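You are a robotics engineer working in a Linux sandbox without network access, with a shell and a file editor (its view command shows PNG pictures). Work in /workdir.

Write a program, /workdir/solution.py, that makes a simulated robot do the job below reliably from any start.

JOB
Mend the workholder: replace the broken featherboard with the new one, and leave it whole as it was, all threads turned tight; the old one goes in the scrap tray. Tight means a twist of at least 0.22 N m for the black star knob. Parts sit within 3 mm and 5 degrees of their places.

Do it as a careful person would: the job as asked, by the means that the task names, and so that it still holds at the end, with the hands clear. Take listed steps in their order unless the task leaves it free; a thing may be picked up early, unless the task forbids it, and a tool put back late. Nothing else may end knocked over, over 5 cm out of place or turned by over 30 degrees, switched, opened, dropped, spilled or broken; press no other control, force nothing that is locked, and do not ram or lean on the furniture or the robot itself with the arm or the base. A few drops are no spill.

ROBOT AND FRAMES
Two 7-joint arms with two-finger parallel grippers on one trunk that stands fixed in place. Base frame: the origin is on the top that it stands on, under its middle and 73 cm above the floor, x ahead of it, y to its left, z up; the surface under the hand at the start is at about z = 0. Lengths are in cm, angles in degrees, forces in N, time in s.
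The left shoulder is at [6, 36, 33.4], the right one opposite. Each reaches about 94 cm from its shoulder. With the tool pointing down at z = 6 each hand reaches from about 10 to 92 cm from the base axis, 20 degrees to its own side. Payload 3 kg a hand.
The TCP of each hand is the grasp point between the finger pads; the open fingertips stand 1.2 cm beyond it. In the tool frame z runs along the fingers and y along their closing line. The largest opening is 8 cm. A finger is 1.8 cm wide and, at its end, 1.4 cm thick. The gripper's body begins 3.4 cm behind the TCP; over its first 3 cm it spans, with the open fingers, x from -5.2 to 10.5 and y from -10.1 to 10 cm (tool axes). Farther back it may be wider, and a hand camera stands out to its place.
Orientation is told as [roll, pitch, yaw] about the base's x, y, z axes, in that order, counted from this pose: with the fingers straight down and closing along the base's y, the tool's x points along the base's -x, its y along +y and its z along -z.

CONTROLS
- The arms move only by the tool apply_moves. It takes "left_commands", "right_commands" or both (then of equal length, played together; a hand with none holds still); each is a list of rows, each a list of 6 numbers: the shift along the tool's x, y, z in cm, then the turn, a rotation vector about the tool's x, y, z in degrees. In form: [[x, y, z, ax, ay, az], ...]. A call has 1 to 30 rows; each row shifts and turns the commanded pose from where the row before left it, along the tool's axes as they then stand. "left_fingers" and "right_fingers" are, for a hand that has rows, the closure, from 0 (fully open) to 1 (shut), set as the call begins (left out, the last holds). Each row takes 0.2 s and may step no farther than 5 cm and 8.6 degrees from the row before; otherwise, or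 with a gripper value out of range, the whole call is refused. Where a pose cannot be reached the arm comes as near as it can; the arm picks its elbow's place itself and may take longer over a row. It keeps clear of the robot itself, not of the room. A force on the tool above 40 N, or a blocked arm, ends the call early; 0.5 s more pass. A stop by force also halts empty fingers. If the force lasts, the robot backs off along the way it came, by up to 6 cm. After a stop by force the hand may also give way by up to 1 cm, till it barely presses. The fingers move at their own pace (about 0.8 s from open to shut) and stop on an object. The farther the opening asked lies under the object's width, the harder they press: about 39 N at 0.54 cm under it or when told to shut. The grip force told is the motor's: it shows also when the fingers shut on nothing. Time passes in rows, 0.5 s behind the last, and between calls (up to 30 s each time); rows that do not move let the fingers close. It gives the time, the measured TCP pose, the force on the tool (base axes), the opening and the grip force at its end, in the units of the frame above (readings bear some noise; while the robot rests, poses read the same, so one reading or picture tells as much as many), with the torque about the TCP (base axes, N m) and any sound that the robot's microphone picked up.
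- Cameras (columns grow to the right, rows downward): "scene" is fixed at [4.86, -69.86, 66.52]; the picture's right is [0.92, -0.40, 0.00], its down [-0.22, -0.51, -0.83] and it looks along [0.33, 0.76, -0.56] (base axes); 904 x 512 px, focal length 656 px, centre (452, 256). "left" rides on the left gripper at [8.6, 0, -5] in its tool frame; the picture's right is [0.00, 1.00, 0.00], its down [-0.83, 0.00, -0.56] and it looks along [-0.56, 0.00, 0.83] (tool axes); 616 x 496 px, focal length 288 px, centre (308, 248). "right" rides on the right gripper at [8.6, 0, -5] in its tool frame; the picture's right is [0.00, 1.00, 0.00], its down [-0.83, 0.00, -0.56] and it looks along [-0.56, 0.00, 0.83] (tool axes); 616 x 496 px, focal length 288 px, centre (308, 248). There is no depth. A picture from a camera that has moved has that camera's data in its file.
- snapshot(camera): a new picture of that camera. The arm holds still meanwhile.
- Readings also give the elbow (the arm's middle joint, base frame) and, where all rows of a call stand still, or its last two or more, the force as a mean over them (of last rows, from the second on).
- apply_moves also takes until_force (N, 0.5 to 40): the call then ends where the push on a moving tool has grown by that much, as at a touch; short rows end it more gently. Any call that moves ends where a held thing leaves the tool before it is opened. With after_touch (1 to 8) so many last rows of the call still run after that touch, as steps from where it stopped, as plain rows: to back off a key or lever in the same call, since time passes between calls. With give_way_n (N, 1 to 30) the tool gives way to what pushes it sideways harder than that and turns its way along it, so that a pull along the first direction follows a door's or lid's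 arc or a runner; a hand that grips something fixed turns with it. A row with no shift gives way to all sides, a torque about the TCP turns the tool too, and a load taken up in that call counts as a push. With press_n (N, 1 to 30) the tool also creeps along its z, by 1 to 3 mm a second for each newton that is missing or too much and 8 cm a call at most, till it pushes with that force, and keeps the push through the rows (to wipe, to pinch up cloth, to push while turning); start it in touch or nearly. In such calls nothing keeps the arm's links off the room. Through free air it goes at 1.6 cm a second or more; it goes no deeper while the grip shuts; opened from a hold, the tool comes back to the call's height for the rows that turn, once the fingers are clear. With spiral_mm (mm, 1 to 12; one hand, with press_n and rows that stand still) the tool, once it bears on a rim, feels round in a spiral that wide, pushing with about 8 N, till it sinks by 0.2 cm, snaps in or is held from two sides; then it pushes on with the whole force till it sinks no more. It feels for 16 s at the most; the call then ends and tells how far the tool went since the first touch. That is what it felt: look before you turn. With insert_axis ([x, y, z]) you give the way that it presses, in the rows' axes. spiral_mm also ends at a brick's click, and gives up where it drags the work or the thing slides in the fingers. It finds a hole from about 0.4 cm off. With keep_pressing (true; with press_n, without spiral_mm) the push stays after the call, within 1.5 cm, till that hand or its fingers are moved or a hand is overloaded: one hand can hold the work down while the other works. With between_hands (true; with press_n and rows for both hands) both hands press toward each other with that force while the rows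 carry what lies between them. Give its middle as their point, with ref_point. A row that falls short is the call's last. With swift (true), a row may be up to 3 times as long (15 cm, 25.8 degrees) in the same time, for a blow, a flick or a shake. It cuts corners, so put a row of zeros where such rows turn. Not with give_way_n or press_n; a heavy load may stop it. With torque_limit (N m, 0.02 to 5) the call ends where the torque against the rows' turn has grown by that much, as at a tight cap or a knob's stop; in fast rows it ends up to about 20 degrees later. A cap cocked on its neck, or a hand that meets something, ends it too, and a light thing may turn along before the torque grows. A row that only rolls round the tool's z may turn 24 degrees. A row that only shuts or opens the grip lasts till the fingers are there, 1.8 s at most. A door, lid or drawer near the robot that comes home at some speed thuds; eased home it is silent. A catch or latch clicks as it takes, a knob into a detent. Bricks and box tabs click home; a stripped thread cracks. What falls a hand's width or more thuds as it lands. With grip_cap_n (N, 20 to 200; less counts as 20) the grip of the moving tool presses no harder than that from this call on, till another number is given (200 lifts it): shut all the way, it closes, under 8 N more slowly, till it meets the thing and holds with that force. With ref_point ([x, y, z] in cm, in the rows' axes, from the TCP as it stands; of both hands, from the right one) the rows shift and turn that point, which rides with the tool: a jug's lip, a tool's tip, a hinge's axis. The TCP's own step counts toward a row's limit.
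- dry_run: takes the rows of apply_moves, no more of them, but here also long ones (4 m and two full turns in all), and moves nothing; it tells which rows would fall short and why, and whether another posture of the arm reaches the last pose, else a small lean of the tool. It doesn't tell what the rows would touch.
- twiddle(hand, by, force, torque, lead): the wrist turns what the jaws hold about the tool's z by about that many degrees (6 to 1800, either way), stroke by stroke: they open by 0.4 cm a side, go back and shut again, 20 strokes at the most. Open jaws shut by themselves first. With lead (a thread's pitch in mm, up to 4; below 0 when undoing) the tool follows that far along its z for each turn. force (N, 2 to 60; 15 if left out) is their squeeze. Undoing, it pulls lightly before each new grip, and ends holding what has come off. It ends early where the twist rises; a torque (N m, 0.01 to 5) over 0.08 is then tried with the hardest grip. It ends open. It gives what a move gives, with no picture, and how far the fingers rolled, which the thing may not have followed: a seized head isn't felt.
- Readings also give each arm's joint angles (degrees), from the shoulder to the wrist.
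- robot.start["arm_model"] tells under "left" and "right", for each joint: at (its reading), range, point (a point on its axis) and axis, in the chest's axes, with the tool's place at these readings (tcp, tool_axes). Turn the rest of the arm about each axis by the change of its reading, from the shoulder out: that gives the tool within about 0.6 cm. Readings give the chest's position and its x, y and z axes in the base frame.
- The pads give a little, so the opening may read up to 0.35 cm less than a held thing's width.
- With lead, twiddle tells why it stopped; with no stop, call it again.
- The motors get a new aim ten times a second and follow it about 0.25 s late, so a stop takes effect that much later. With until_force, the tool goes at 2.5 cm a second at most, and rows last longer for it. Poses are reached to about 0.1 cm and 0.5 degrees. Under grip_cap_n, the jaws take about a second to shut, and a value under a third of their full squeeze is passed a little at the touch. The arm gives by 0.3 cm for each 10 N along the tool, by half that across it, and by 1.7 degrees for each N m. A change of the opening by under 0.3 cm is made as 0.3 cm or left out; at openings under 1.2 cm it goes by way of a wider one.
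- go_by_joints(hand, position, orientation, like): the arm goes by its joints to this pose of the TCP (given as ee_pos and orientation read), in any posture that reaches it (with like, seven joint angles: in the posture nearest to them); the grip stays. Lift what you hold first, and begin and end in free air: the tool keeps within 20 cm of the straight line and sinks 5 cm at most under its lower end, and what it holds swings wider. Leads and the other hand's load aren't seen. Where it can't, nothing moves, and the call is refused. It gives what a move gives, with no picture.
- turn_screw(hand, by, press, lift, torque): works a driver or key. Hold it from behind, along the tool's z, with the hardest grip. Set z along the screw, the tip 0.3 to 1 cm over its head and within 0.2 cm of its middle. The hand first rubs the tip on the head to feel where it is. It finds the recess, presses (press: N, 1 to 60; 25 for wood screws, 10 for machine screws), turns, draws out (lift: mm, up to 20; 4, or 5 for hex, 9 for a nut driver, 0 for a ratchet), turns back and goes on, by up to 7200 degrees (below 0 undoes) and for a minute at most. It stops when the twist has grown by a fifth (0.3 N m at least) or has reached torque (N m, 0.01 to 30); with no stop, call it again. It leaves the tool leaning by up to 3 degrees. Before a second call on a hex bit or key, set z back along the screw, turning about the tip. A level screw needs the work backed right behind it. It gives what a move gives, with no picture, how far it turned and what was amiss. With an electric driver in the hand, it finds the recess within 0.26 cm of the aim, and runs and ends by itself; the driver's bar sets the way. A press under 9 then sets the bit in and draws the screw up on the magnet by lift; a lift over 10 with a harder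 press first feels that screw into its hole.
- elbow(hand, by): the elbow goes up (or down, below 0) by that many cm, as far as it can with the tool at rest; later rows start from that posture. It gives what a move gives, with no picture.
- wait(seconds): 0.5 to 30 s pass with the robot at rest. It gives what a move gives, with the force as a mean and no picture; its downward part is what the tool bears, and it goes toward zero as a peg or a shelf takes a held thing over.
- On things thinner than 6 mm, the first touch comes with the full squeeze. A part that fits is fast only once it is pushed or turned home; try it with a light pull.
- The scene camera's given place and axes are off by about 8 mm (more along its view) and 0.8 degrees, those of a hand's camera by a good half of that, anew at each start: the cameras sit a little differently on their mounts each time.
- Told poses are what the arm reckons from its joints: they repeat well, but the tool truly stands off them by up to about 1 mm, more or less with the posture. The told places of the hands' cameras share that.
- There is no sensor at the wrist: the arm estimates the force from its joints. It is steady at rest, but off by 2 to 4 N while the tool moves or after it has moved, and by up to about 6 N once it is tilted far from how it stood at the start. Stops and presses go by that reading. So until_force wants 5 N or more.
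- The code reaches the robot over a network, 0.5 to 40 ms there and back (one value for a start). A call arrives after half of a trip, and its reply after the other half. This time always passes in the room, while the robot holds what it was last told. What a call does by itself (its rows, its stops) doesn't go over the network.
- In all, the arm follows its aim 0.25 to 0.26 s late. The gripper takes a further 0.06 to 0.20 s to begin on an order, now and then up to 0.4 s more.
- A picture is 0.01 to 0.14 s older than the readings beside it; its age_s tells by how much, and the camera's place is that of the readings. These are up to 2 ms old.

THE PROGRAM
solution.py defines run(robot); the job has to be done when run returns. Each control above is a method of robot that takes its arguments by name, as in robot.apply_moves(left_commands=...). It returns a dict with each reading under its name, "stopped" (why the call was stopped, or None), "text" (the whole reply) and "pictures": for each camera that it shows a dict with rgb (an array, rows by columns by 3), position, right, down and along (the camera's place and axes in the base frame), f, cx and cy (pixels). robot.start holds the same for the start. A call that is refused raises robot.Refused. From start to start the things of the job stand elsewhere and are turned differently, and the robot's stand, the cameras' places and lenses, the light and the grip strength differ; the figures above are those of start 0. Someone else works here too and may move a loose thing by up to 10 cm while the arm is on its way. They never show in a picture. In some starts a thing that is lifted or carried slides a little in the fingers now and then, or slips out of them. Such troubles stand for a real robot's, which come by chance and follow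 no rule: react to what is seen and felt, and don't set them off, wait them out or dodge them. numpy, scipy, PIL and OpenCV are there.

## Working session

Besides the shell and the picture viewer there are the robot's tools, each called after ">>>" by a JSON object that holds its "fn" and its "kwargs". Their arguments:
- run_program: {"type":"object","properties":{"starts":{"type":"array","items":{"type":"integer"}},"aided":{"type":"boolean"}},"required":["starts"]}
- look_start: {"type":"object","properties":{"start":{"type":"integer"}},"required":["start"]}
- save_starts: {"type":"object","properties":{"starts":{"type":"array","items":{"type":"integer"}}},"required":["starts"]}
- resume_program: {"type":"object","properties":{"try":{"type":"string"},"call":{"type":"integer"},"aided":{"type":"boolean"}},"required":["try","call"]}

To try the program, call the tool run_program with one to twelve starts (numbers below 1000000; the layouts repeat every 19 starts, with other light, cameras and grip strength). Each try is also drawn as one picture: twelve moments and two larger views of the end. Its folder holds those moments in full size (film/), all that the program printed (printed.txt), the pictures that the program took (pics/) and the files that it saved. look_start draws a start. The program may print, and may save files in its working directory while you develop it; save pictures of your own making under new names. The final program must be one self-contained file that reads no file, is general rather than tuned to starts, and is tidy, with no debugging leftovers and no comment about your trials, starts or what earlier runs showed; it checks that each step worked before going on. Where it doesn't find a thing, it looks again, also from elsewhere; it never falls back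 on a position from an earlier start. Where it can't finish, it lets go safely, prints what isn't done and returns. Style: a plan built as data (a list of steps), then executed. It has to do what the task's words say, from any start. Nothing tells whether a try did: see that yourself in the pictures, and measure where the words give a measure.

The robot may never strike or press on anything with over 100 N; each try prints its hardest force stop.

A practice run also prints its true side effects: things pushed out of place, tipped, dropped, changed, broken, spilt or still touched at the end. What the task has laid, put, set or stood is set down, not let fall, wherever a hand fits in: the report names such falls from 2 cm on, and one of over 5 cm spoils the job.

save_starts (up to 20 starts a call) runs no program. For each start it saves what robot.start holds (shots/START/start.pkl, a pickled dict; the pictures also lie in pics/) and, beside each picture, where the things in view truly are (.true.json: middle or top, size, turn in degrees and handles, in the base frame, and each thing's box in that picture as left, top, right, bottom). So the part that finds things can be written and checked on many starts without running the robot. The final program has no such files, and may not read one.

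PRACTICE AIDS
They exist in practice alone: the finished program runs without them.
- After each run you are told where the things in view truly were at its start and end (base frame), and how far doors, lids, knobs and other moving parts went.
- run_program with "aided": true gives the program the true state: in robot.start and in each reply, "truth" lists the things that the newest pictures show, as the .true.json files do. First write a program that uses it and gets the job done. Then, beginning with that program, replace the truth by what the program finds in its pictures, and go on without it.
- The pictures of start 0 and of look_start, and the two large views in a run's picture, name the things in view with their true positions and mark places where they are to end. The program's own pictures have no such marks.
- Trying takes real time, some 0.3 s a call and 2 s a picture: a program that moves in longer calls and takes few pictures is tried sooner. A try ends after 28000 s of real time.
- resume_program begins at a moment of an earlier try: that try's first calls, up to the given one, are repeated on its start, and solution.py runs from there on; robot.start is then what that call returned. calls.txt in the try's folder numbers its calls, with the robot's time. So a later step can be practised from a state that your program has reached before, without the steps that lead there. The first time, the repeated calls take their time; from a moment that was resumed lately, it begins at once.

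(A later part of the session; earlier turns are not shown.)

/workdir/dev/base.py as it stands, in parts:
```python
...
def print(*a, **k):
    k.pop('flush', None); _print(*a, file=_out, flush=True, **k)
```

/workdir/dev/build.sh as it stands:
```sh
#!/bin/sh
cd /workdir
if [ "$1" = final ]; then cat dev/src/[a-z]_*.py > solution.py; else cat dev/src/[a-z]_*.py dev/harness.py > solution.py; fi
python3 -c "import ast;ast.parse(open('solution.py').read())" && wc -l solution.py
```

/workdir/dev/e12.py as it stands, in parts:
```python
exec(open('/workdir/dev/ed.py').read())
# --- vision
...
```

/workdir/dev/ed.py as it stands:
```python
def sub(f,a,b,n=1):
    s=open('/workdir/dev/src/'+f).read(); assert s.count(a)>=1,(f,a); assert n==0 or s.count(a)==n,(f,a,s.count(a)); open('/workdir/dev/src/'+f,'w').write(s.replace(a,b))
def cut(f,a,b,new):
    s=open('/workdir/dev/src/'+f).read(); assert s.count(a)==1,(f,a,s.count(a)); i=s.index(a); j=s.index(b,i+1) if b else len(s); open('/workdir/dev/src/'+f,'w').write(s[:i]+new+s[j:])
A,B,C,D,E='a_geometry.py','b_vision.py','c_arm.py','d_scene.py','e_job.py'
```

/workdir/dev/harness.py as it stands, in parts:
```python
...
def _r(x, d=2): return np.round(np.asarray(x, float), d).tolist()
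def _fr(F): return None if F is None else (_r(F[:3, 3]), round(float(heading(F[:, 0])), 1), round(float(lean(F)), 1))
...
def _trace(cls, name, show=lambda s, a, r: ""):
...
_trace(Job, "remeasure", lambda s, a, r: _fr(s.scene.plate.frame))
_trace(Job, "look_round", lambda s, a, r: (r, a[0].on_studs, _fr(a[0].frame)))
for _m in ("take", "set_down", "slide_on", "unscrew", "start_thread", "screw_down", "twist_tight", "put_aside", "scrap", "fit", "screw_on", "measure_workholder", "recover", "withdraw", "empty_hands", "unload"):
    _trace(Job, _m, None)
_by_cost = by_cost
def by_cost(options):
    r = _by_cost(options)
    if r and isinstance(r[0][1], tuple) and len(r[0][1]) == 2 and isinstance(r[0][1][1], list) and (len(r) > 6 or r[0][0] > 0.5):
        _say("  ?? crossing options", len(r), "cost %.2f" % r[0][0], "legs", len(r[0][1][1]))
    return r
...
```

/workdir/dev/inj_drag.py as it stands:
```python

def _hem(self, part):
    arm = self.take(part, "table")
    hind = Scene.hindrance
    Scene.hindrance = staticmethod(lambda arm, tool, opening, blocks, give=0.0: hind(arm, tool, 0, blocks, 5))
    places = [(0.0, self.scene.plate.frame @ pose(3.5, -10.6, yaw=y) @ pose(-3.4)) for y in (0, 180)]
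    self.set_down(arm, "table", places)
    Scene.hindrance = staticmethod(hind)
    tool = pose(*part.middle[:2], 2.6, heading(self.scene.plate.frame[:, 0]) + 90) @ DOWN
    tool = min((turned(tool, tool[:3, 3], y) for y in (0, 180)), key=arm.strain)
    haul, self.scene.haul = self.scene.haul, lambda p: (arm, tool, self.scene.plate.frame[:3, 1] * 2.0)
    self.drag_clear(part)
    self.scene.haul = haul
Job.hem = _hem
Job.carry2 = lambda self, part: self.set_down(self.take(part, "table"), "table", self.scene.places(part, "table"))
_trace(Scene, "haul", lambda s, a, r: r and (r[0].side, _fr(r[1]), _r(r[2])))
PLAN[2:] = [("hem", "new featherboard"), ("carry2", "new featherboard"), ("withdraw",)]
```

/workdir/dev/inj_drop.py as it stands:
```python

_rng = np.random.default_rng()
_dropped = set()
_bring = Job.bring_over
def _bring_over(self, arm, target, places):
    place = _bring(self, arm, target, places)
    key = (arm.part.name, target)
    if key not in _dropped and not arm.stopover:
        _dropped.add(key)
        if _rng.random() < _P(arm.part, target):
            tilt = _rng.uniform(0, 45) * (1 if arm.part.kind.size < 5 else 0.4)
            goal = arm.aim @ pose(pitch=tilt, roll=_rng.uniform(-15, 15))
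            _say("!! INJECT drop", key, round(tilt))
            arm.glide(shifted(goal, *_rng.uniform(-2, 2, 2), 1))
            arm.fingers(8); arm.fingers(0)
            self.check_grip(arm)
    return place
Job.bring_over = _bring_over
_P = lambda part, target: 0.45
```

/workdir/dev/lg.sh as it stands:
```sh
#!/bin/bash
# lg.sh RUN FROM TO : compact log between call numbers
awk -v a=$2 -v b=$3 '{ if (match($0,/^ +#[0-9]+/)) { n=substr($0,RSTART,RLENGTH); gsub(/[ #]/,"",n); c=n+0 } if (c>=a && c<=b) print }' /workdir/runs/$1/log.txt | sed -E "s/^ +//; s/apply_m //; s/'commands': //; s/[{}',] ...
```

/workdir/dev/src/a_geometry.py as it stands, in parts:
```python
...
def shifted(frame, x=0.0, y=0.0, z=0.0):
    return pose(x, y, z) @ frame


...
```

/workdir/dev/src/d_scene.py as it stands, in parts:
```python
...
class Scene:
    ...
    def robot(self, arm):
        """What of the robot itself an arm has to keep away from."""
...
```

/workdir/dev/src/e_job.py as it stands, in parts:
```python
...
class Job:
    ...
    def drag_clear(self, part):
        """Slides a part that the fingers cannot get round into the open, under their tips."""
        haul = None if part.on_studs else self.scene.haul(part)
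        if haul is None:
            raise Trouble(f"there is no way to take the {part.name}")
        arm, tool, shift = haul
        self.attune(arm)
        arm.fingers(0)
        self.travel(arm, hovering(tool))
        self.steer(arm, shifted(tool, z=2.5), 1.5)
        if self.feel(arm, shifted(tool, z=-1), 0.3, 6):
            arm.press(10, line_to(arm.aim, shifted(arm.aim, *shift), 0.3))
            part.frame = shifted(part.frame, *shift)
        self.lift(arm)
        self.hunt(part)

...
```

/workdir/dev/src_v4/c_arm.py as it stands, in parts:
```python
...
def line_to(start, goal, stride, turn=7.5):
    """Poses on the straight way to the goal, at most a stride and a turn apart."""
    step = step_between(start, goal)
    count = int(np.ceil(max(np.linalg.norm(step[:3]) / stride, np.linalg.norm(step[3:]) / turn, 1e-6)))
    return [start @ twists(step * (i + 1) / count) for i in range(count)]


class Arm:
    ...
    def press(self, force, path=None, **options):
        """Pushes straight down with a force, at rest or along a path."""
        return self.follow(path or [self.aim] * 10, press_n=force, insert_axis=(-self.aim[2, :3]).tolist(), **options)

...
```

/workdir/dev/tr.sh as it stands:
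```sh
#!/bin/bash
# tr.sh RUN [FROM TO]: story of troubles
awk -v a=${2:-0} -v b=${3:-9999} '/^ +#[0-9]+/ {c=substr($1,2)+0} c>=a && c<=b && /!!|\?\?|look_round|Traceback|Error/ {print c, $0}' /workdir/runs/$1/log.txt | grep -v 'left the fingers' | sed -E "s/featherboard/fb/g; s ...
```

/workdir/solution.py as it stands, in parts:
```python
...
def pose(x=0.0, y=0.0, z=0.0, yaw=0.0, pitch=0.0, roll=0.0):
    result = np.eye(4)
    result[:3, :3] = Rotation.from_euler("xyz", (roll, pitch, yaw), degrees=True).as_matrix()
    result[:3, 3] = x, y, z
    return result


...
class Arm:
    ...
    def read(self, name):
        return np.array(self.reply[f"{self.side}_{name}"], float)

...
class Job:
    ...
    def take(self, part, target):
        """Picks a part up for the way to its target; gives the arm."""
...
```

```bash
cd /workdir; N=12 dev/tr.sh 019_start8;  N=12 dev/tr.sh 019_start6; grep -nE 'press_n|haul' runs/019_start8/log.txt | cut -c1-200 | head
```

```text
21 set_down left table : the new fb cannot go to the table as it is held
23 ?? crossing options 15 cost 1.37 legs 1
29 LR new fb 0.687116085372202 True [40.54 -4.59 5.27] -90.2 1.1
35 LR new fb 0.7261534025374856 True [40.54 -4.58 5.16] -90.2 1.2
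43 take new fb table : the new fb does not come off the studs
52 LR new fb 0.695219421101774 True [40.51 -4.62 5.18] -90.2 0.1
58 LR new fb 0.7040673864482503 True [40.5 -4.6 5.2] -90.2 0.1
65 take new fb table : the new fb does not come off the studs
74 LR new fb 0.7026247207743856 True [40.51 -4.59 5.18] -90.2 0.1
80 LR new fb 0.7075643676000751 True [40.5 -4.61 5.19] -90.2 0.3
87 take new fb table : the new fb does not come off the studs
96 LR new fb 0.6982628676470588 True [40.49 -4.61 5.19] -90.2 0.2
21 set_down left table : the new fb cannot go to the table as it is held
23 ?? crossing options 18 cost 1.58 legs 1
27 ?? crossing options 11 cost 2.08 legs 1
29 LR new fb 0.3760430038850957 False [37.96 -18.41 0] -74.7 0.0
29 ?? crossing options 16 cost 4.46 legs 1
33 ?? crossing options 11 cost 2.08 legs 1
35 LR new fb 0.15235692913082352 False [37.96 -18.41 0] -74.7 0.0
35 ?? crossing options 10 cost 2.68 legs 2
44 LR new fb 0.7298776936517182 True [40.59 10.43 5.29] -90 1.0
51 take new fb table : something is in the way of the new fb
57 ?? crossing options 18 cost 2.19 legs 1
61 ?? crossing options 10 cost 1.20 legs 2
```

```bash
cd /workdir; python3 - <<'EOF'
s=open('/workdir/dev/inj_drag.py').read()
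s=s.replace('pose(3.5, -10.6, yaw=y)','pose(3.5, -14.5, yaw=y)').replace('[:3, 1] * 2.0','[:3, 1] * 5.6').replace('    arm = self.take(part, "table")\n','    if self.setbacks: return\n    arm = self.take(part, "table")\n')
open('/workdir/dev/inj_drag.py','w').write(s)
EOF
dev/build.sh; cat dev/inj_drag.py >> solution.py
```

```text
2022 solution.py
```

>>> {"fn": "run_program", "kwargs": {"starts": [6], "aided": true}}

```text
start 6: the program ran to its end; ended at 142 s after 57 calls; force stops 1, the hardest at 40 N; side effects: none; picture: runs/020_start6/film.png
truly, at the start (base frame, cm): new featherboard middle [38.8, -21.7, 0.7], turned -75.0 degrees; walnut spacer middle [40.5, 10.5, 4.2], turned -90.0 degrees; orange featherboard middle [40.5, 7.1, 5.9], turned -90.0 degrees; thick brass washer middle [40.5, 14.5, 7.0], turned -90.0 degrees; thick brass washer middle [40.5, 6.5, 7.0], turned -90.0 degrees; black star knob middle [40.5, 14.5, 8.7], turned -90.0 degrees; black star knob middle [40.5, 6.5, 8.7], turned -90.0 degrees; broken featherboard middle [40.5, 7.1, 2.5], turned -90.0 degrees; feather scrap top [53.1, 32.4, 0.4], turned -95.0 degrees; featherboard leaflet middle [63.6, 1.5, 13.3], turned -94.0 degrees; scrap tray middle [53.1, 32.4, 1.5], turned -95.0 degrees
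truly, at the end (base frame, cm): new featherboard middle [40.7, -19.9, 0.7], turned -90.0 degrees; orange featherboard middle [40.5, 7.1, 5.9], turned -90.0 degrees; thick brass washer middle [40.5, 14.5, 7.0], turned -90.0 degrees; thick brass washer middle [40.5, 6.5, 7.0], turned -90.0 degrees; black star knob middle [40.5, 14.5, 8.7], turned -90.0 degrees; black star knob middle [40.5, 6.5, 8.7], turned -90.0 degrees; broken featherboard middle [40.5, 7.1, 2.5], turned -90.0 degrees; feather scrap top [53.1, 32.4, 0.4], turned -95.0 degrees
The workholder is mended.
```

```bash
cd /workdir; N=12 dev/tr.sh 020_start6; grep -E 'press_n|haul|T new|route' runs/020_start6/log.txt | sed -E "s/^ +//; s/ q \[.*//; s/[{}',()]//g" | cut -c1-170 | head -20
```

```text
41 LR new fb 0.9509974424552431 False [26.52 10.41 0] -90.1 0.0
56 ?? crossing options 18 cost 1.49 legs 1
T new featherboard 38.8 -21.7 0.7 -75.0 0
> route new featherboard table left 0.0 [-0.0 0.0 1.75] 0.0 0.0 None cpu 0.5
T new featherboard 26.0 7.1 12.5 -90.0 0
#34 apply_m l commands: 19 press_n: 10.0 t81.2 [26.43 6.91 2.64] [0.0 0.0 0.2] F [-0.5 -0.2 1.6] Mz 0.05 w 0.02
T new featherboard 26.4 7.0 0.7 -90.0 0
> route new featherboard table left 1.9 [-0.0 0.0 1.75] 0.0 0.0 None cpu 0.4
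T new featherboard 40.5 -19.9 12.4 -90.0 0
```

```bash
cd /workdir; W=200 dev/lg.sh 020_start6 29 35 | grep -v '^T';  W=200 Q=1 dev/lg.sh 020_start6 55 57 | grep -v '^T'
```

```text
#29 l 5 t71.5 [26.14 10.38 13.54] [0.2 -0.4 -89.8] F [-0.3 -0.5 -1.6] w 6.65 
#30 l 1 fingers: 1 t72.8 [26.14 10.38 13.51] [0.2 -0.4 -89.8] F [-0.3 -0.6 -1.8] w 0 
#31 go_by_j l position: [26.1 7.01 13.5] like: [55 -9 -0 165 0 24 55] t75.8 [26.09 6.98 13.47] [0 -0.2 -0.2] F [-0.6 0.2 0.9] w 0 
#32 l 6 t77.6 [26.11 7.02 5.1] [0.1 -0.1 0.3] F [-0.2 -0.4 1.9] w 0 
#33 l 12 uf: 6 t80.1 [26.04 7.01 2.63] [0.1 -0.1 0.2] F [1.2 0.8 2] w 0 STOP r10 touch
#34 l 19 press_n: 10 t81.2 [26.43 6.91 2.64] [0 0 0.2] F [-0.5 -0.2 1.6] w 0.02 STOP r3 the force on the tool passed its limit at 40 N (the readings are from after the stop); the commanded pose is now
X [stops so far: 1 the hardest at 40 N]
#35 l 5 t82.7 [26.36 6.98 13.52] [0 -0.1 0.2] F [1.2 0.2 -0.6] w 0 
#55 l 1 fingers: 0.17 t136.8 [40.7 -16.4 1.78] [-0.2 -0.1 -90.3] F [-0.3 -0.4 -0.3] w 6.65 q [56 42 0 107 -0 31 -34] 
#56 l 5 t138.4 [40.59 -16.36 13.45] [-0.2 -0.1 -90.3] F [0.7 0.1 -0.7] w 6.65 q [55 28 2 110 -1 42 -33] 
== attempt withdraw call 56
?? crossing options 18 cost 1.49 legs 1
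#57 go_by_j l position: [42.25 35.64 56] like: [1 -17 -0 101 0 118 0] t141.9 [42.22 35.73 56.05] [-0.1 21.7 -0.7] F [0.9 0.5 0.7] w 6.65 q [1 -17 -0 101 -0 118 -0] 
END
```

```bash
cd /workdir; cat > solution.py <<'EOF'
def run(robot):
    def go(rows, **k):
        r = robot.apply_moves(left_commands=rows, **k)
        print(r["left_ee_pos"], r["left_wrist_force"], (r["stopped"] or "")[:60])
    go([[0, 0, 0.25, 0, 0, 0]])
    for i in range(3): go([[-0.3, 0, 0, 0, 0, 0]] * 3)
    go([[0, 0, -0.25, 0, 0, 0]])
    go([[0] * 6] * 6, press_n=6)
    for i in range(2): go([[-0.2, 0, 0, 0, 0, 0]] * 5, press_n=6)
    go([[0, 0, -2, 0, 0, 0]] * 4)
    print([o["centre"] for o in robot.snapshot(camera="left")["truth"] if o["name"].startswith("new")])
EOF
grep -n '^3[2-4]\b' runs/020_start6/calls.txt | cut -c1-120
```

```text
32:32 77.6 s apply_moves
33:33 80.1 s apply_moves
34:34 81.2 s apply_moves
```

>>> {"fn": "resume_program", "kwargs": {"try": "020_start6", "call": 33, "aided": true}}

```text
start 6: the program ran to its end; ended at 90 s after 10 calls; force stops 2, the hardest at 40 N; side effects: none; picture: runs/021_start6/film.png
truly, at the start (base frame, cm): new featherboard middle [38.8, -21.7, 0.7], turned -75.0 degrees; walnut spacer middle [40.5, 10.5, 4.2], turned -90.0 degrees; orange featherboard middle [40.5, 7.1, 5.9], turned -90.0 degrees; thick brass washer middle [40.5, 14.5, 7.0], turned -90.0 degrees; thick brass washer middle [40.5, 6.5, 7.0], turned -90.0 degrees; black star knob middle [40.5, 14.5, 8.7], turned -90.0 degrees; black star knob middle [40.5, 6.5, 8.7], turned -90.0 degrees; broken featherboard middle [40.5, 7.1, 2.5], turned -90.0 degrees; feather scrap top [53.1, 32.4, 0.4], turned -95.0 degrees; featherboard leaflet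 middle [63.6, 1.5, 13.3], turned -94.0 degrees; scrap tray middle [53.1, 32.4, 1.5], turned -95.0 degrees
truly, at the end (base frame, cm): new featherboard middle [28.5, 7.4, 0.7], turned -90.0 degrees; walnut spacer middle [40.5, 10.5, 4.2], turned -90.0 degrees; orange featherboard middle [40.5, 7.1, 5.9], turned -90.0 degrees; thick brass washer middle [40.5, 14.5, 7.0], turned -90.0 degrees; thick brass washer middle [40.5, 6.5, 7.0], turned -90.0 degrees; black star knob middle [40.5, 14.5, 8.7], turned -90.0 degrees; black star knob middle [40.5, 6.5, 8.7], turned -90.0 degrees; broken featherboard middle [40.5, 7.1, 2.5], turned -90.0 degrees; feather scrap top [53.1, 32.4, 0.4], turned -95.0 degrees; featherboard leaflet middle [63.6, 1.5, 13.3], turned -94.0 degrees; scrap tray middle [53.1, 32.4, 1.5], turned -95.0 degrees
[26.05, 6.99, 2.62] [0.8, 2.4, 8.0] 
[27.01, 6.96, 2.62] [-4.8, 2.8, 6.5] 
[27.17, 7.02, 3.13] [1.6, 0.7, 6.3] stopped in row 2 (left hand): the force on the tool passed i
[27.15, 7.09, 2.64] [-0.5, -0.5, 2.1] stopped in row 1 (left hand): the force on the tool passed i
[27.15, 7.07, 2.92] [-0.5, 0.7, 0.7] 
[27.16, 7.07, 2.62] [-0.7, 1.2, 4.6] 
[28.08, 7.0, 2.62] [-1.9, 0.7, 5.7] 
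[29.07, 7.04, 2.64] [-3.2, -0.3, 6.2] 
[29.11, 7.13, 10.44] [0.9, -0.8, -1.7] 
[[28.5, 7.4, 0.7]]
```

```bash
cd /workdir; python3 - <<'EOF'
exec(open('/workdir/dev/ed.py').read())
sub(E,'arm.press(10, line_to(arm.aim, shifted(arm.aim, *shift), 0.3))','arm.press(5, [arm.aim] * 5 + line_to(arm.aim, shifted(arm.aim, *shift * 1.15), 0.2))')
s=open('/workdir/dev/harness.py').read()
s=s.replace('(r, a[0].on_studs, _fr(a[0].frame))','(round(r, 2), a[0].on_studs, _fr(a[0].frame))').replace('r[0][0] > 0.5)','r[0][0] > 2.5)').replace('(len(r) > 6 or ','(len(r[0][1][1]) > 1 or ')
s=s.replace('_by_cost = by_cost','_trace(Scene, "haul", lambda s, a, r: ("??", r and (r[0].side, _fr(r[1]), _r(r[2], 1))))\n_by_cost = by_cost')
open('/workdir/dev/harness.py','w').write(s)
EOF
dev/build.sh; cat dev/inj_drop.py >> solution.py
```

```text
2023 solution.py
```

>>> {"fn": "run_program", "kwargs": {"starts": [0,3,9,10,15,17], "aided": true}}

```text
start 0: the program ran to its end; ended at 2298 s after 869 calls; force stops 0; side effects: none; picture: runs/022_start0/film.png
truly, at the start (base frame, cm): new featherboard middle [20.1, -15.5, 0.7], turned 40.0 degrees; walnut spacer middle [40.5, 5.5, 4.2], turned -90.0 degrees; orange featherboard middle [40.5, 2.1, 5.9], turned -90.0 degrees; thick brass washer middle [40.5, 9.5, 7.0], turned -90.0 degrees; thick brass washer middle [40.5, 1.5, 7.0], turned -90.0 degrees; black star knob middle [40.5, 9.5, 8.7], turned -90.0 degrees; black star knob middle [40.5, 1.5, 8.7], turned -90.0 degrees; broken featherboard middle [40.5, 2.1, 2.5], turned -90.0 degrees; feather scrap top [48.2, 34.5, 0.4], turned -74.0 degrees; scrap tray middle [48.2, 34.5, 1.5], turned -74.0 degrees; featherboard leaflet middle [66.5, 2.3, 13.3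], turned -92.0 degrees
truly, at the end (base frame, cm): new featherboard middle [40.4, 2.0, 2.5], turned -90.0 degrees; walnut spacer middle [40.4, 5.5, 4.2], turned -90.0 degrees; orange featherboard middle [40.6, 2.0, 5.9], turned -90.0 degrees; thick brass washer middle [40.5, 9.4, 7.0], turned 87.0 degrees; thick brass washer middle [40.4, 1.5, 7.0], turned -96.0 degrees; black star knob middle [40.5, 9.5, 8.7], turned -124.0 degrees; black star knob middle [40.5, 1.5, 8.7], turned -130.0 degrees; broken featherboard middle [48.2, 34.6, 1.1], turned 17.0 degrees; feather scrap top [48.2, 34.6, 0.4], turned -74.0 degrees
The workholder is mended.

start 3: the program ran to its end; ended at 901 s after 367 calls; force stops 0; side effects: feather broken was dropped, not set down; picture: runs/022_start3/film.png
truly, at the start (base frame, cm): new featherboard middle [41.0, -37.4, 0.7], turned -111.0 degrees; walnut spacer middle [40.5, -4.5, 4.2], turned -90.0 degrees; orange featherboard middle [40.5, -7.9, 5.9], turned -90.0 degrees; thick brass washer middle [40.5, -0.5, 7.0], turned -90.0 degrees; thick brass washer middle [40.5, -8.5, 7.0], turned -90.0 degrees; black star knob middle [40.5, -0.5, 8.7], turned -90.0 degrees; black star knob middle [40.5, -8.5, 8.7], turned -90.0 degrees; broken featherboard middle [40.5, -7.9, 2.5], turned -90.0 degrees; feather scrap top [34.1, 23.5, 0.4], turned -70.0 degrees; featherboard leaflet middle [64.6, 4.1, 13.3], turned -93.0 degrees
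truly, at the end (base frame, cm): new featherboard middle [41.0, -37.4, 0.7], turned -111.0 degrees; walnut spacer middle [14.5, -9.4, 1.0], turned -91.0 degrees; orange featherboard middle [25.1, -6.5, 0.7], turned -89.0 degrees; thick brass washer middle [26.6, -23.5, 0.4], turned -85.0 degrees; thick brass washer middle [34.7, -27.6, 0.4], turned -92.0 degrees; black star knob middle [40.7, 10.5, 1.4], turned 30.0 degrees; black star knob middle [33.5, 10.7, 1.4], turned -89.0 degrees; broken featherboard middle [48.5, 30.9, 1.1], turned 104.0 degrees; feather scrap top [50.6, 31.5, 0.4], turned -164.0 degrees
Stopped: something is in the way of the broken featherboard. Not done: scrap broken featherboard; fit new featherboard; fit spacer; fit orange featherboard; fit front washer; fit rear washer; screw_on front knob; screw_on rear knob; withdraw

start 9: the program ran to its end; ended at 1397 s after 515 calls; force stops 2, the hardest at 40 N; side effects: feather broken was dropped, not set down; picture: runs/022_start9/film.png
truly, at the start (base frame, cm): new featherboard middle [19.6, -15.2, 0.7], turned 140.0 degrees; walnut spacer middle [32.5, 10.6, 4.2], turned -135.0 degrees; orange featherboard middle [30.1, 8.2, 5.9], turned -135.0 degrees; thick brass washer middle [35.4, 13.4, 7.0], turned -135.0 degrees; thick brass washer middle [29.7, 7.8, 7.0], turned -135.0 degrees; black star knob middle [35.4, 13.4, 8.7], turned -135.0 degrees; black star knob middle [29.7, 7.8, 8.7], turned -135.0 degrees; broken featherboard middle [30.1, 8.2, 2.5], turned -135.0 degrees; feather scrap top [52.6, 34.3, 0.4], turned -138.0 degrees; featherboard leaflet middle [51.9, -6.4, 13.3], turned -133.0 degrees; scrap tray middle [52.6, 34.3, 1.5], turned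 -138.0 degrees
truly, at the end (base frame, cm): new featherboard middle [30.1, 8.2, 2.5], turned -135.0 degrees; walnut spacer middle [32.5, 10.7, 4.2], turned -135.0 degrees; orange featherboard middle [41.2, -3.6, 2.5], turned -133.0 degrees; thick brass washer middle [29.2, 37.6, 0.4], turned -129.0 degrees; thick brass washer middle [20.5, 18.0, 0.4], turned -140.0 degrees; black star knob middle [27.4, 25.2, 1.4], turned -75.0 degrees; black star knob middle [11.7, 13.7, 1.6], turned -176.0 degrees; broken featherboard middle [50.9, 37.1, 1.1], turned -48.0 degrees; feather scrap top [49.5, 35.1, 0.4], turned -138.0 degrees
Stopped: there is no way to take the orange featherboard. Not done: fit orange featherboard; fit front washer; fit rear washer; screw_on front knob; screw_on rear knob; withdraw

start 10: the program ran to its end; ended at 1836 s after 750 calls; force stops 0; side effects: none; picture: runs/022_start10/film.png
truly, at the start (base frame, cm): new featherboard middle [43.5, -35.0, 0.7], turned -158.0 degrees; walnut spacer middle [40.5, -4.5, 4.2], turned -90.0 degrees; orange featherboard middle [40.5, -7.9, 5.9], turned -90.0 degrees; thick brass washer middle [40.5, -0.5, 7.0], turned -90.0 degrees; thick brass washer middle [40.5, -8.5, 7.0], turned -90.0 degrees; black star knob middle [40.5, -0.5, 8.7], turned -90.0 degrees; black star knob middle [40.5, -8.5, 8.7], turned -90.0 degrees; broken featherboard middle [40.5, -7.9, 2.5], turned -90.0 degrees; feather scrap top [40.4, 17.8, 0.4], turned -108.0 degrees; featherboard leaflet middle [68.1, -3.4, 13.3], turned -90.0 degrees; scrap tray middle [40.4, 17.8, 1.5], turned -108.0 degrees
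truly, at the end (base frame, cm): new featherboard middle [40.5, -1.0, 2.5], turned 89.0 degrees; walnut spacer middle [40.5, -4.4, 4.2], turned -91.0 degrees; orange featherboard middle [40.4, -7.9, 5.9], turned -90.0 degrees; thick brass washer middle [40.5, -0.5, 7.0], turned -155.0 degrees; thick brass washer middle [40.5, -8.5, 7.0], turned 98.0 degrees; black star knob middle [40.5, -0.5, 8.7], turned 178.0 degrees; black star knob middle [40.5, -8.5, 8.7], turned -60.0 degrees; broken featherboard middle [40.4, 17.7, 1.1], turned -18.0 degrees; feather scrap top [40.4, 17.8, 0.4], turned -108.0 degrees
The workholder is mended.

start 15: the program ran to its end; ended at 1452 s after 631 calls; force stops 0; side effects: feather broken was dropped, not set down; picture: runs/022_start15/film.png
truly, at the start (base frame, cm): new featherboard middle [37.3, -0.7, 0.7], turned 31.0 degrees; walnut spacer middle [40.5, 25.5, 4.2], turned -90.0 degrees; orange featherboard middle [40.5, 22.1, 5.9], turned -90.0 degrees; thick brass washer middle [40.5, 29.5, 7.0], turned -90.0 degrees; thick brass washer middle [40.5, 21.5, 7.0], turned -90.0 degrees; black star knob middle [40.5, 29.5, 8.7], turned -90.0 degrees; black star knob middle [40.5, 21.5, 8.7], turned -90.0 degrees; broken featherboard middle [40.5, 22.1, 2.5], turned -90.0 degrees; feather scrap top [30.1, 55.0, 0.4], turned -114.0 degrees; scrap tray middle [30.1, 55.0, 1.5], turned -114.0 degrees; featherboard leaflet middle [65.1, 11.3, 13.3], turned -90.0 degrees
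truly, at the end (base frame, cm): new featherboard middle [40.4, 22.1, 2.5], turned -90.0 degrees; walnut spacer middle [40.4, 25.5, 4.2], turned -90.0 degrees; orange featherboard middle [40.5, 22.2, 5.9], turned -90.0 degrees; thick brass washer middle [40.5, 29.6, 7.0], turned 157.0 degrees; thick brass washer middle [40.4, 21.5, 7.0], turned 107.0 degrees; black star knob middle [40.5, 29.5, 8.7], turned -1.0 degrees; black star knob middle [40.5, 21.5, 8.7], turned -52.0 degrees; broken featherboard middle [32.6, 56.1, 1.1], turned -20.0 degrees; feather scrap top [30.4, 55.0, 0.4], turned -114.0 degrees
The workholder is mended.

start 17: the program ran to its end; ended at 871 s after 289 calls; force stops 0; side effects: none; picture: runs/022_start17/film.png
truly, at the start (base frame, cm): new featherboard middle [27.3, -31.2, 0.7], turned -34.0 degrees; walnut spacer middle [40.5, 5.5, 4.2], turned -90.0 degrees; orange featherboard middle [40.5, 2.1, 5.9], turned -90.0 degrees; thick brass washer middle [40.5, 9.5, 7.0], turned -90.0 degrees; thick brass washer middle [40.5, 1.5, 7.0], turned -90.0 degrees; black star knob middle [40.5, 9.5, 8.7], turned -90.0 degrees; black star knob middle [40.5, 1.5, 8.7], turned -90.0 degrees; broken featherboard middle [40.5, 2.1, 2.5], turned -90.0 degrees; feather scrap top [39.5, 32.1, 0.4], turned -90.0 degrees; scrap tray middle [39.5, 32.1, 1.5], turned -90.0 degrees; featherboard leaflet middle [59.7, 3.3, 13.3], turned -92.0 degrees
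truly, at the end (base frame, cm): new featherboard middle [27.3, -31.2, 0.7], turned -34.0 degrees; walnut spacer middle [40.5, 5.5, 4.2], turned -90.0 degrees; orange featherboard middle [40.5, 2.1, 5.9], turned -90.0 degrees; thick brass washer middle [40.5, 9.5, 7.0], turned -90.0 degrees; thick brass washer middle [40.5, 1.5, 7.0], turned -90.0 degrees; black star knob middle [41.2, 18.8, 1.6], turned 22.0 degrees; black star knob middle [40.5, 1.5, 8.7], turned -90.0 degrees; broken featherboard middle [40.5, 2.1, 2.5], turned -90.0 degrees; feather scrap top [39.5, 32.1, 0.4], turned -90.0 degrees
Stopped: the rear knob is not found. Not done: put_aside rear knob; put_aside front knob; put_aside rear washer; put_aside front washer; put_aside orange featherboard; put_aside spacer; scrap broken featherboard; fit new featherboard; fit spacer; fit orange featherboard; fit front washer; fit rear washer; screw_on front knob; screw_on rear knob; withdraw
```

```bash
cd /workdir; for s in 10 3; do echo "--- $s"; N=200 W=110 dev/tr.sh 022_start$s | grep -E "$([ $s = 10 ] && echo 'new fb' || echo 'broken|tray')" | head -16; done; echo '--- 9';  N=200 W=110 dev/tr.sh 022_start9 | grep -E 'broken|orange' | head -24;  echo '--- 15'; N=200 W=110 dev/tr.sh 022_start15 | grep -E 'broken' | head; echo '--- 17';  N=10 W=110 dev/tr.sh 022_start17
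```

```text
--- 10
332 INJECT drop new fb studs 6
342 LR new fb 0.94 False [22.43 -5.93 1.4] -54.6 0.0
348 LR new fb 0.65 False [27.09 -12.6 1.4] 125.4 0.0
--- 3
221 INJECT drop broken fb tray 2
230 LR broken fb 0.92 False [37.17 23.78 0.4] -160.8 0.0
230 > haul broken fb ?? right [33.98 22.67 3] -90 180 [1 -1.7 0]
255 LR broken fb 0.92 False [38.25 22.16 0.4] -160.2 0.0
270 set_down right tray : the broken fb did not come to rest where it should
283 LR broken fb 0.89 False [42.5 24.79 0.38] 109.9 0.4
298 set_down right tray : the broken fb did not come to rest where it should
301 set_down right tray : the broken fb cannot go to the tray as it is held
313 LR broken fb 0.88 False [40.46 24.73 0.38] 110.3 1.0
320 take broken fb tray : the fingers did not get the broken fb
329 LR broken fb 0.88 False [43.32 25.73 0.42] 108.1 0.5
336 take broken fb tray : the fingers did not get the broken fb
345 LR broken fb 0.89 False [46.37 26.66 0.42] 106.4 0.4
352 take broken fb tray : the fingers did not get the broken fb
361 LR broken fb 0.88 False [49.36 27.49 0.42] 104.1 0.6
366 take broken fb tray : something is in the way of the broken fb
--- 9
211 INJECT drop orange fb table 17
221 LR orange fb 0.95 False [48.11 22.88 -0] 150.6 0.0
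270 INJECT drop broken fb tray 16
279 LR broken fb 0.92 False [50.42 36.25 0.4] -51.2 0.0
284 take broken fb tray : something is in the way of the broken fb
292 LR broken fb 0.92 False [50.09 35.99 0.4] -51.2 0.0
292 > haul broken fb ?? left [52.2 33.36 3] 180 180 [2 3.5 0]
304 LR broken fb 0.88 False [51.98 38.79 0.4] -50.1 0.0
304 > haul broken fb ?? left [54.14 36.2 3] 180 180 [0 1 0]
316 LR broken fb 0.87 False [51.94 39.43 0.4] -49.7 0.0
428 take orange fb studs : something is in the way of the orange fb
436 LR orange fb 0.94 False [45.8 24 -0] 134.8 0.0
444 take orange fb studs : something is in the way of the orange fb
453 LR orange fb 0.94 False [45.82 23.99 -0] 134.8 0.0
459 take orange fb studs : something is in the way of the orange fb
468 LR orange fb 0.95 False [45.8 23.99 -0] 134.8 0.0
478 INJECT drop orange fb studs 5
487 LR orange fb 0.97 False [43.91 -1.65 2.06] -132.8 48.9
493 LR orange fb 0.97 False [43.91 -1.62 2] -132.7 48.6
493 > haul orange fb ?? None
493 take orange fb studs : there is no way to take the orange fb
499 LR orange fb 0.97 False [43.89 -1.62 2.01] -132.7 48.6
499 > haul orange fb ?? None
499 take orange fb studs : there is no way to take the orange fb
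--- 15
236 INJECT drop broken fb tray 17
245 LR broken fb 0.88 False [25.58 57.37 0.4] -19.9 0.0
245 > haul broken fb ?? left [28.75 56.23 3] 60 180 [4 0 0]
257 LR broken fb 0.88 False [29.29 57.36 0.4] -20.4 0.0
263 take broken fb tray : something is in the way of the broken fb
271 LR broken fb 0.88 False [29.26 57.32 0.4] -20.6 0.0
277 take broken fb tray : something is in the way of the broken fb
285 LR broken fb 0.88 False [29.28 57.32 0.4] -20.6 0.0
--- 17
71 INJECT drop rear knob table 34
80 LR rear knob 0.55 False [41.69 19.78 0.9] -22 57.1
86 LR rear knob 0.55 False [41.67 19.8 0.86] -22.1 56.1
90 take rear knob table : something is in the way of the rear knob
98 LR rear knob 0.53 False [41.68 19.8 0.83] -21.9 55.9
104 LR rear knob 0.53 False [41.67 19.78 0.84] -22.1 56.3
114 LR rear knob 0.3 False [2.09 5.61 0.93] -21.6 60.0
136 ?? crossing options 6 cost 2.51 legs 1
136 REFUSED go_by_joints it found no way there; nothing moved
138 look_round rear knob : the left hand did not arrive
```

```bash
cd /workdir; W=150 dev/lg.sh 022_start10 342 400 | grep -E '^T new|>|!!|search' | grep -v remeasure | head -24; echo; W=170 dev/lg.sh 022_start3 255 271 | grep -vE '^T (th|bl|or|wa|new|feath)|search|snap' | cut -c1-150 | head -24; echo; W=170 dev/lg.sh 022_start9 422 428 | grep -vE '^T (th|bl|wa|new|feath)|search|snap'; W=170 dev/lg.sh 022_start17 86 90 | grep -E 'route|STOP|^T bl'
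```

```text
search ([27.43 -7.55 3.45] -60.8 54.6) 0.49
search ([22.43 -5.95 1.42] -54.9 1.3) 0.94
search ([40.43 -4.57 5.17] -90.4 2.0) 0.22
> look_round new fb   (0.94 False ([22.43 -5.93 1.4] -54.6 0.0))
search ([27.09 -12.6 2.82] 125.4 179.7) 0.65
search ([25.31 -10.09 2.83] 125.4 179.7) 0.64
search ([40.54 -4.5 8.51] -89.8 2.2) 0.19
> look_round new fb  (0.65 False ([27.09 -12.6 1.4] 125.4 0.0))
> hunt new fb ([27.09 -12.6 1.4] 125.4 0.0)
> route new fb studs ((left 1.5 ([-0 0 1.75] 0 0.0)) None)
search ([27.13 -12.54 1.4] 125.5 0.0) 0.74
search ([21.22 -5.44 -0] -63.5 0.0) 0.44
> sight left new fb  (True ([27.13 -12.54 1.4] 125.5 0.0))
T new fb 40.5 -9.1 12.4 89 0
search ([-8.09 -0.01 1.8] -179.8 179.7) 0.64
> look_in_hand left ([-8.09 -0.01 1.8] [0.2 0.3 -0.2] 0.3)
T new fb 40.5 -1 2.5 89 0
search ([40.58 -4.74 1.95] -91.1 1.0) 0.58
> sight left new fb  (True ([40.57 -4.5 1.8] -90.9 0.0))
> route spacer studs ((left 0.1 ([-0 0 1.6] 0 0.0)) None)
search ([13.65 -9.93 0] -91.6 0.0) 0.82
search ([13.65 -9.93 -0] 88.4 0.0) 0.82
> sight left spacer  (True ([13.65 -9.93 0] -91.6 0.0))
search ([-0.18 0.02 1.54] -179.6 179.7) 0.89

> look_round broken fb   (0.92 False ([38.25 22.16 0.4] -160.2 0.0))
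> hunt broken fb ([38.25 22.16 0.4] -160.2 0.0)
> route broken fb tray ((right 0.7 ([-0 0 1.75] 0 0.0)) None)
#256 go_by_j l position: [40.13 23.8 56] like: [20 -17 -0 101 -0 118 -0] t561.3 [40.11 23.78 55.99] [0.1 21.9 -19.7] F [-1.5 1.1 -2.3] w 0 
#257 go_by_j r position: [38.25 22.16 13.5] like: [61 34 -0 101 -0 46 -139] t565.7 [38.25 22.18 13.51] [0.1 0.2 -160] F [-0.7 -2 -1.8] w 0 
> sight right broken fb  (True ([38.17 22.31 0.4] -160.1 0.0))
#259 r 1 fingers: 0.16 t569.9 [38.28 22.16 13.52] [0.1 0.2 -160.1] F [-0.8 -2 -1.9] w 6.7 
#260 r 6 t571.6 [38.17 22.33 4.91] [0.1 0.2 -160.1] F [-0.3 0.4 0.2] w 6.7 
#261 r 8 uf: 9 t573.7 [38.11 22.31 2.18] [-0.3 -0.1 -160.1] F [-1.2 -0.1 2] w 6.7 
#262 r 1 fingers: 1 t579.2 [38.12 22.33 2.19] [-0.4 0 -160] F [-1 -0.3 1.9] w 5.65 
#263 r 10 t581.7 [38.14 22.26 13.39] [0 -0.2 -160] F [0.4 0.5 -4.3] Mz 0 w 5.65 
?? crossing options 15 cost 2.61 legs 1
#264 go_by_j r position: [17.07 13.43 32] like: [77 -6 0 128 -0 59 -33] t587.1 [17.13 13.45 31.87] [0.2 0.5 110.1] F [-0.1 1.2 -3.4] w 5.65 
T broken fb 16.1 16.7 30.7 110 1
T scrap tray 18.4 17.5 31.1 -160 1
> sight right scrap tray  (False ([25.37 13.62 -0] 20.2 0.0))
#266 go_by_j r position: [22.26 12.43 13.5] like: [72 13 -0 135 -0 32 51] t592.8 [22.29 12.38 13.42] [-0.1 0 20.4] F [-0.7 0.2 -1.4] w 5.65 
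T broken fb 25.5 13.5 12.3 20 0
T scrap tray 26.3 11.1 12.7 110 1
> look_in_hand right ([0.16 -0.04 1.77] [0.4 -0.2 0.1] 0.5)
#268 r 1 t595.4 [22.34 12.53 13.49] [-0.6 0.4 20.1] F [-1.3 0.8 -2] w 5.65 
#269 r 6 t597.1 [22.42 12.6 5.61] [-0.4 0.3 20.1] F [0.7 0.1 -1.7] w 5.65 
#270 r 6 uf: 9 t599.1 [22.37 12.6 3.47] [-1 -0.5 20] F [0.1 -0.2 0.4] Mz 0 w 5.65 STOP r6 touch
!! TROUBLE in set_down right tray  : the broken fb did not come to rest where it should

#422 l 4 t1077.5 [32.44 10.74 13.5] [0 -0.4 -134.5] F [0.3 0.7 0] w 5.26 
> sight left spacer  (True ([32.59 10.59 3.2] -134.7 0.0))
== attempt fit orange fb call 423
> route orange fb studs ((left 9.4 ([1.65 0 2] 180 15.0)) None)
#424 go_by_j l position: [44.77 24.99 13.5] like: [19 3 -1 146 -10 44 -20] t1083.4 [44.76 25.01 13.56] [0.1 15 -44.9] F [0.1 -2.3 1.2] w 5.26 
> sight left orange fb  (True ([45.83 24.02 -0] 134.8 0.0))
#426 l 1 fingers: 0.16 t1088 [44.75 25 13.55] [0.1 15 -45] F [0.1 -2.4 1.5] w 6.74 
#427 l 6 t1089.7 [45.25 24.58 4.98] [0.1 15 -45.1] F [0.4 -0.9 2.1] w 6.74 
#428 l 8 uf: 9 t1091 [45.15 24.72 4.41] [0.2 15 -45] F [0.7 -0.8 2.3] w 6.74 STOP r4 touch
!! TROUBLE in take orange fb studs : something is in the way of the orange fb
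> route rear knob table ((left 8.6 ([-0 -0.32 1.73] -90 45.0)) ([10.51 12.4 0.45] 179.9 25.0))
#90 l 11 uf: 9 t208.7 [40.92 18 3.17] [0.2 10.9 -112.1] F [1 -1.5 2.6] w 5.38 STOP r9 touch
```

```bash
cd /workdir && ls dev dev/src && wc -l dev/src/*.py && cat dev/build.sh && cat dev/ed.py
```

```text
dev:
base.py
build.sh
bundle.pkl
bundle.py
calls.py
colstat.py
data.py
e1.py
e10.py
e11.py
e12.py
e2.py
e3.py
e4.py
e5.py
e6.py
e7.py
e8.py
e9.py
ed.py
harness.py
hh.sh
hunts.py
inj_drag.py
inj_drop.py
inj_flip.py
lay.pkl
lg.sh
lib.py
mklay.py
mont.py
mount0.pkl
mount1.pkl
mount11.pkl
mount2.pkl
mount3.pkl
mount4.pkl
mount6.pkl
mount9.pkl
ortho.py
ov.sh
plansim.py
rect.py
slips.py
src
src_v1
src_v2
src_v3
src_v4
t1.py
t10.py
t11.py
t12.py
t13.py
t14.py
t15.py
t16.py
t17.py
t18.py
t19.py
t2.py
t3.py
t4.py
t5.py
t6.py
t7.py
t8.py
t9.py
tr.sh

dev/src:
a_geometry.py
b_vision.py
c_arm.py
d_scene.py
e_job.py
  343 dev/src/a_geometry.py
  326 dev/src/b_vision.py
  226 dev/src/c_arm.py
  400 dev/src/d_scene.py
  648 dev/src/e_job.py
 1943 total
#!/bin/sh
cd /workdir
if [ "$1" = final ]; then cat dev/src/[a-z]_*.py > solution.py; else cat dev/src/[a-z]_*.py dev/harness.py > solution.py; fi
python3 -c "import ast;ast.parse(open('solution.py').read())" && wc -l solution.py
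def sub(f,a,b,n=1):
    s=open('/workdir/dev/src/'+f).read(); assert s.count(a)>=1,(f,a); assert n==0 or s.count(a)==n,(f,a,s.count(a)); open('/workdir/dev/src/'+f,'w').write(s.replace(a,b))
def cut(f,a,b,new):
    s=open('/workdir/dev/src/'+f).read(); assert s.count(a)==1,(f,a,s.count(a)); i=s.index(a); j=s.index(b,i+1) if b else len(s); open('/workdir/dev/src/'+f,'w').write(s[:i]+new+s[j:])
A,B,C,D,E='a_geometry.py','b_vision.py','c_arm.py','d_scene.py','e_job.py'
```

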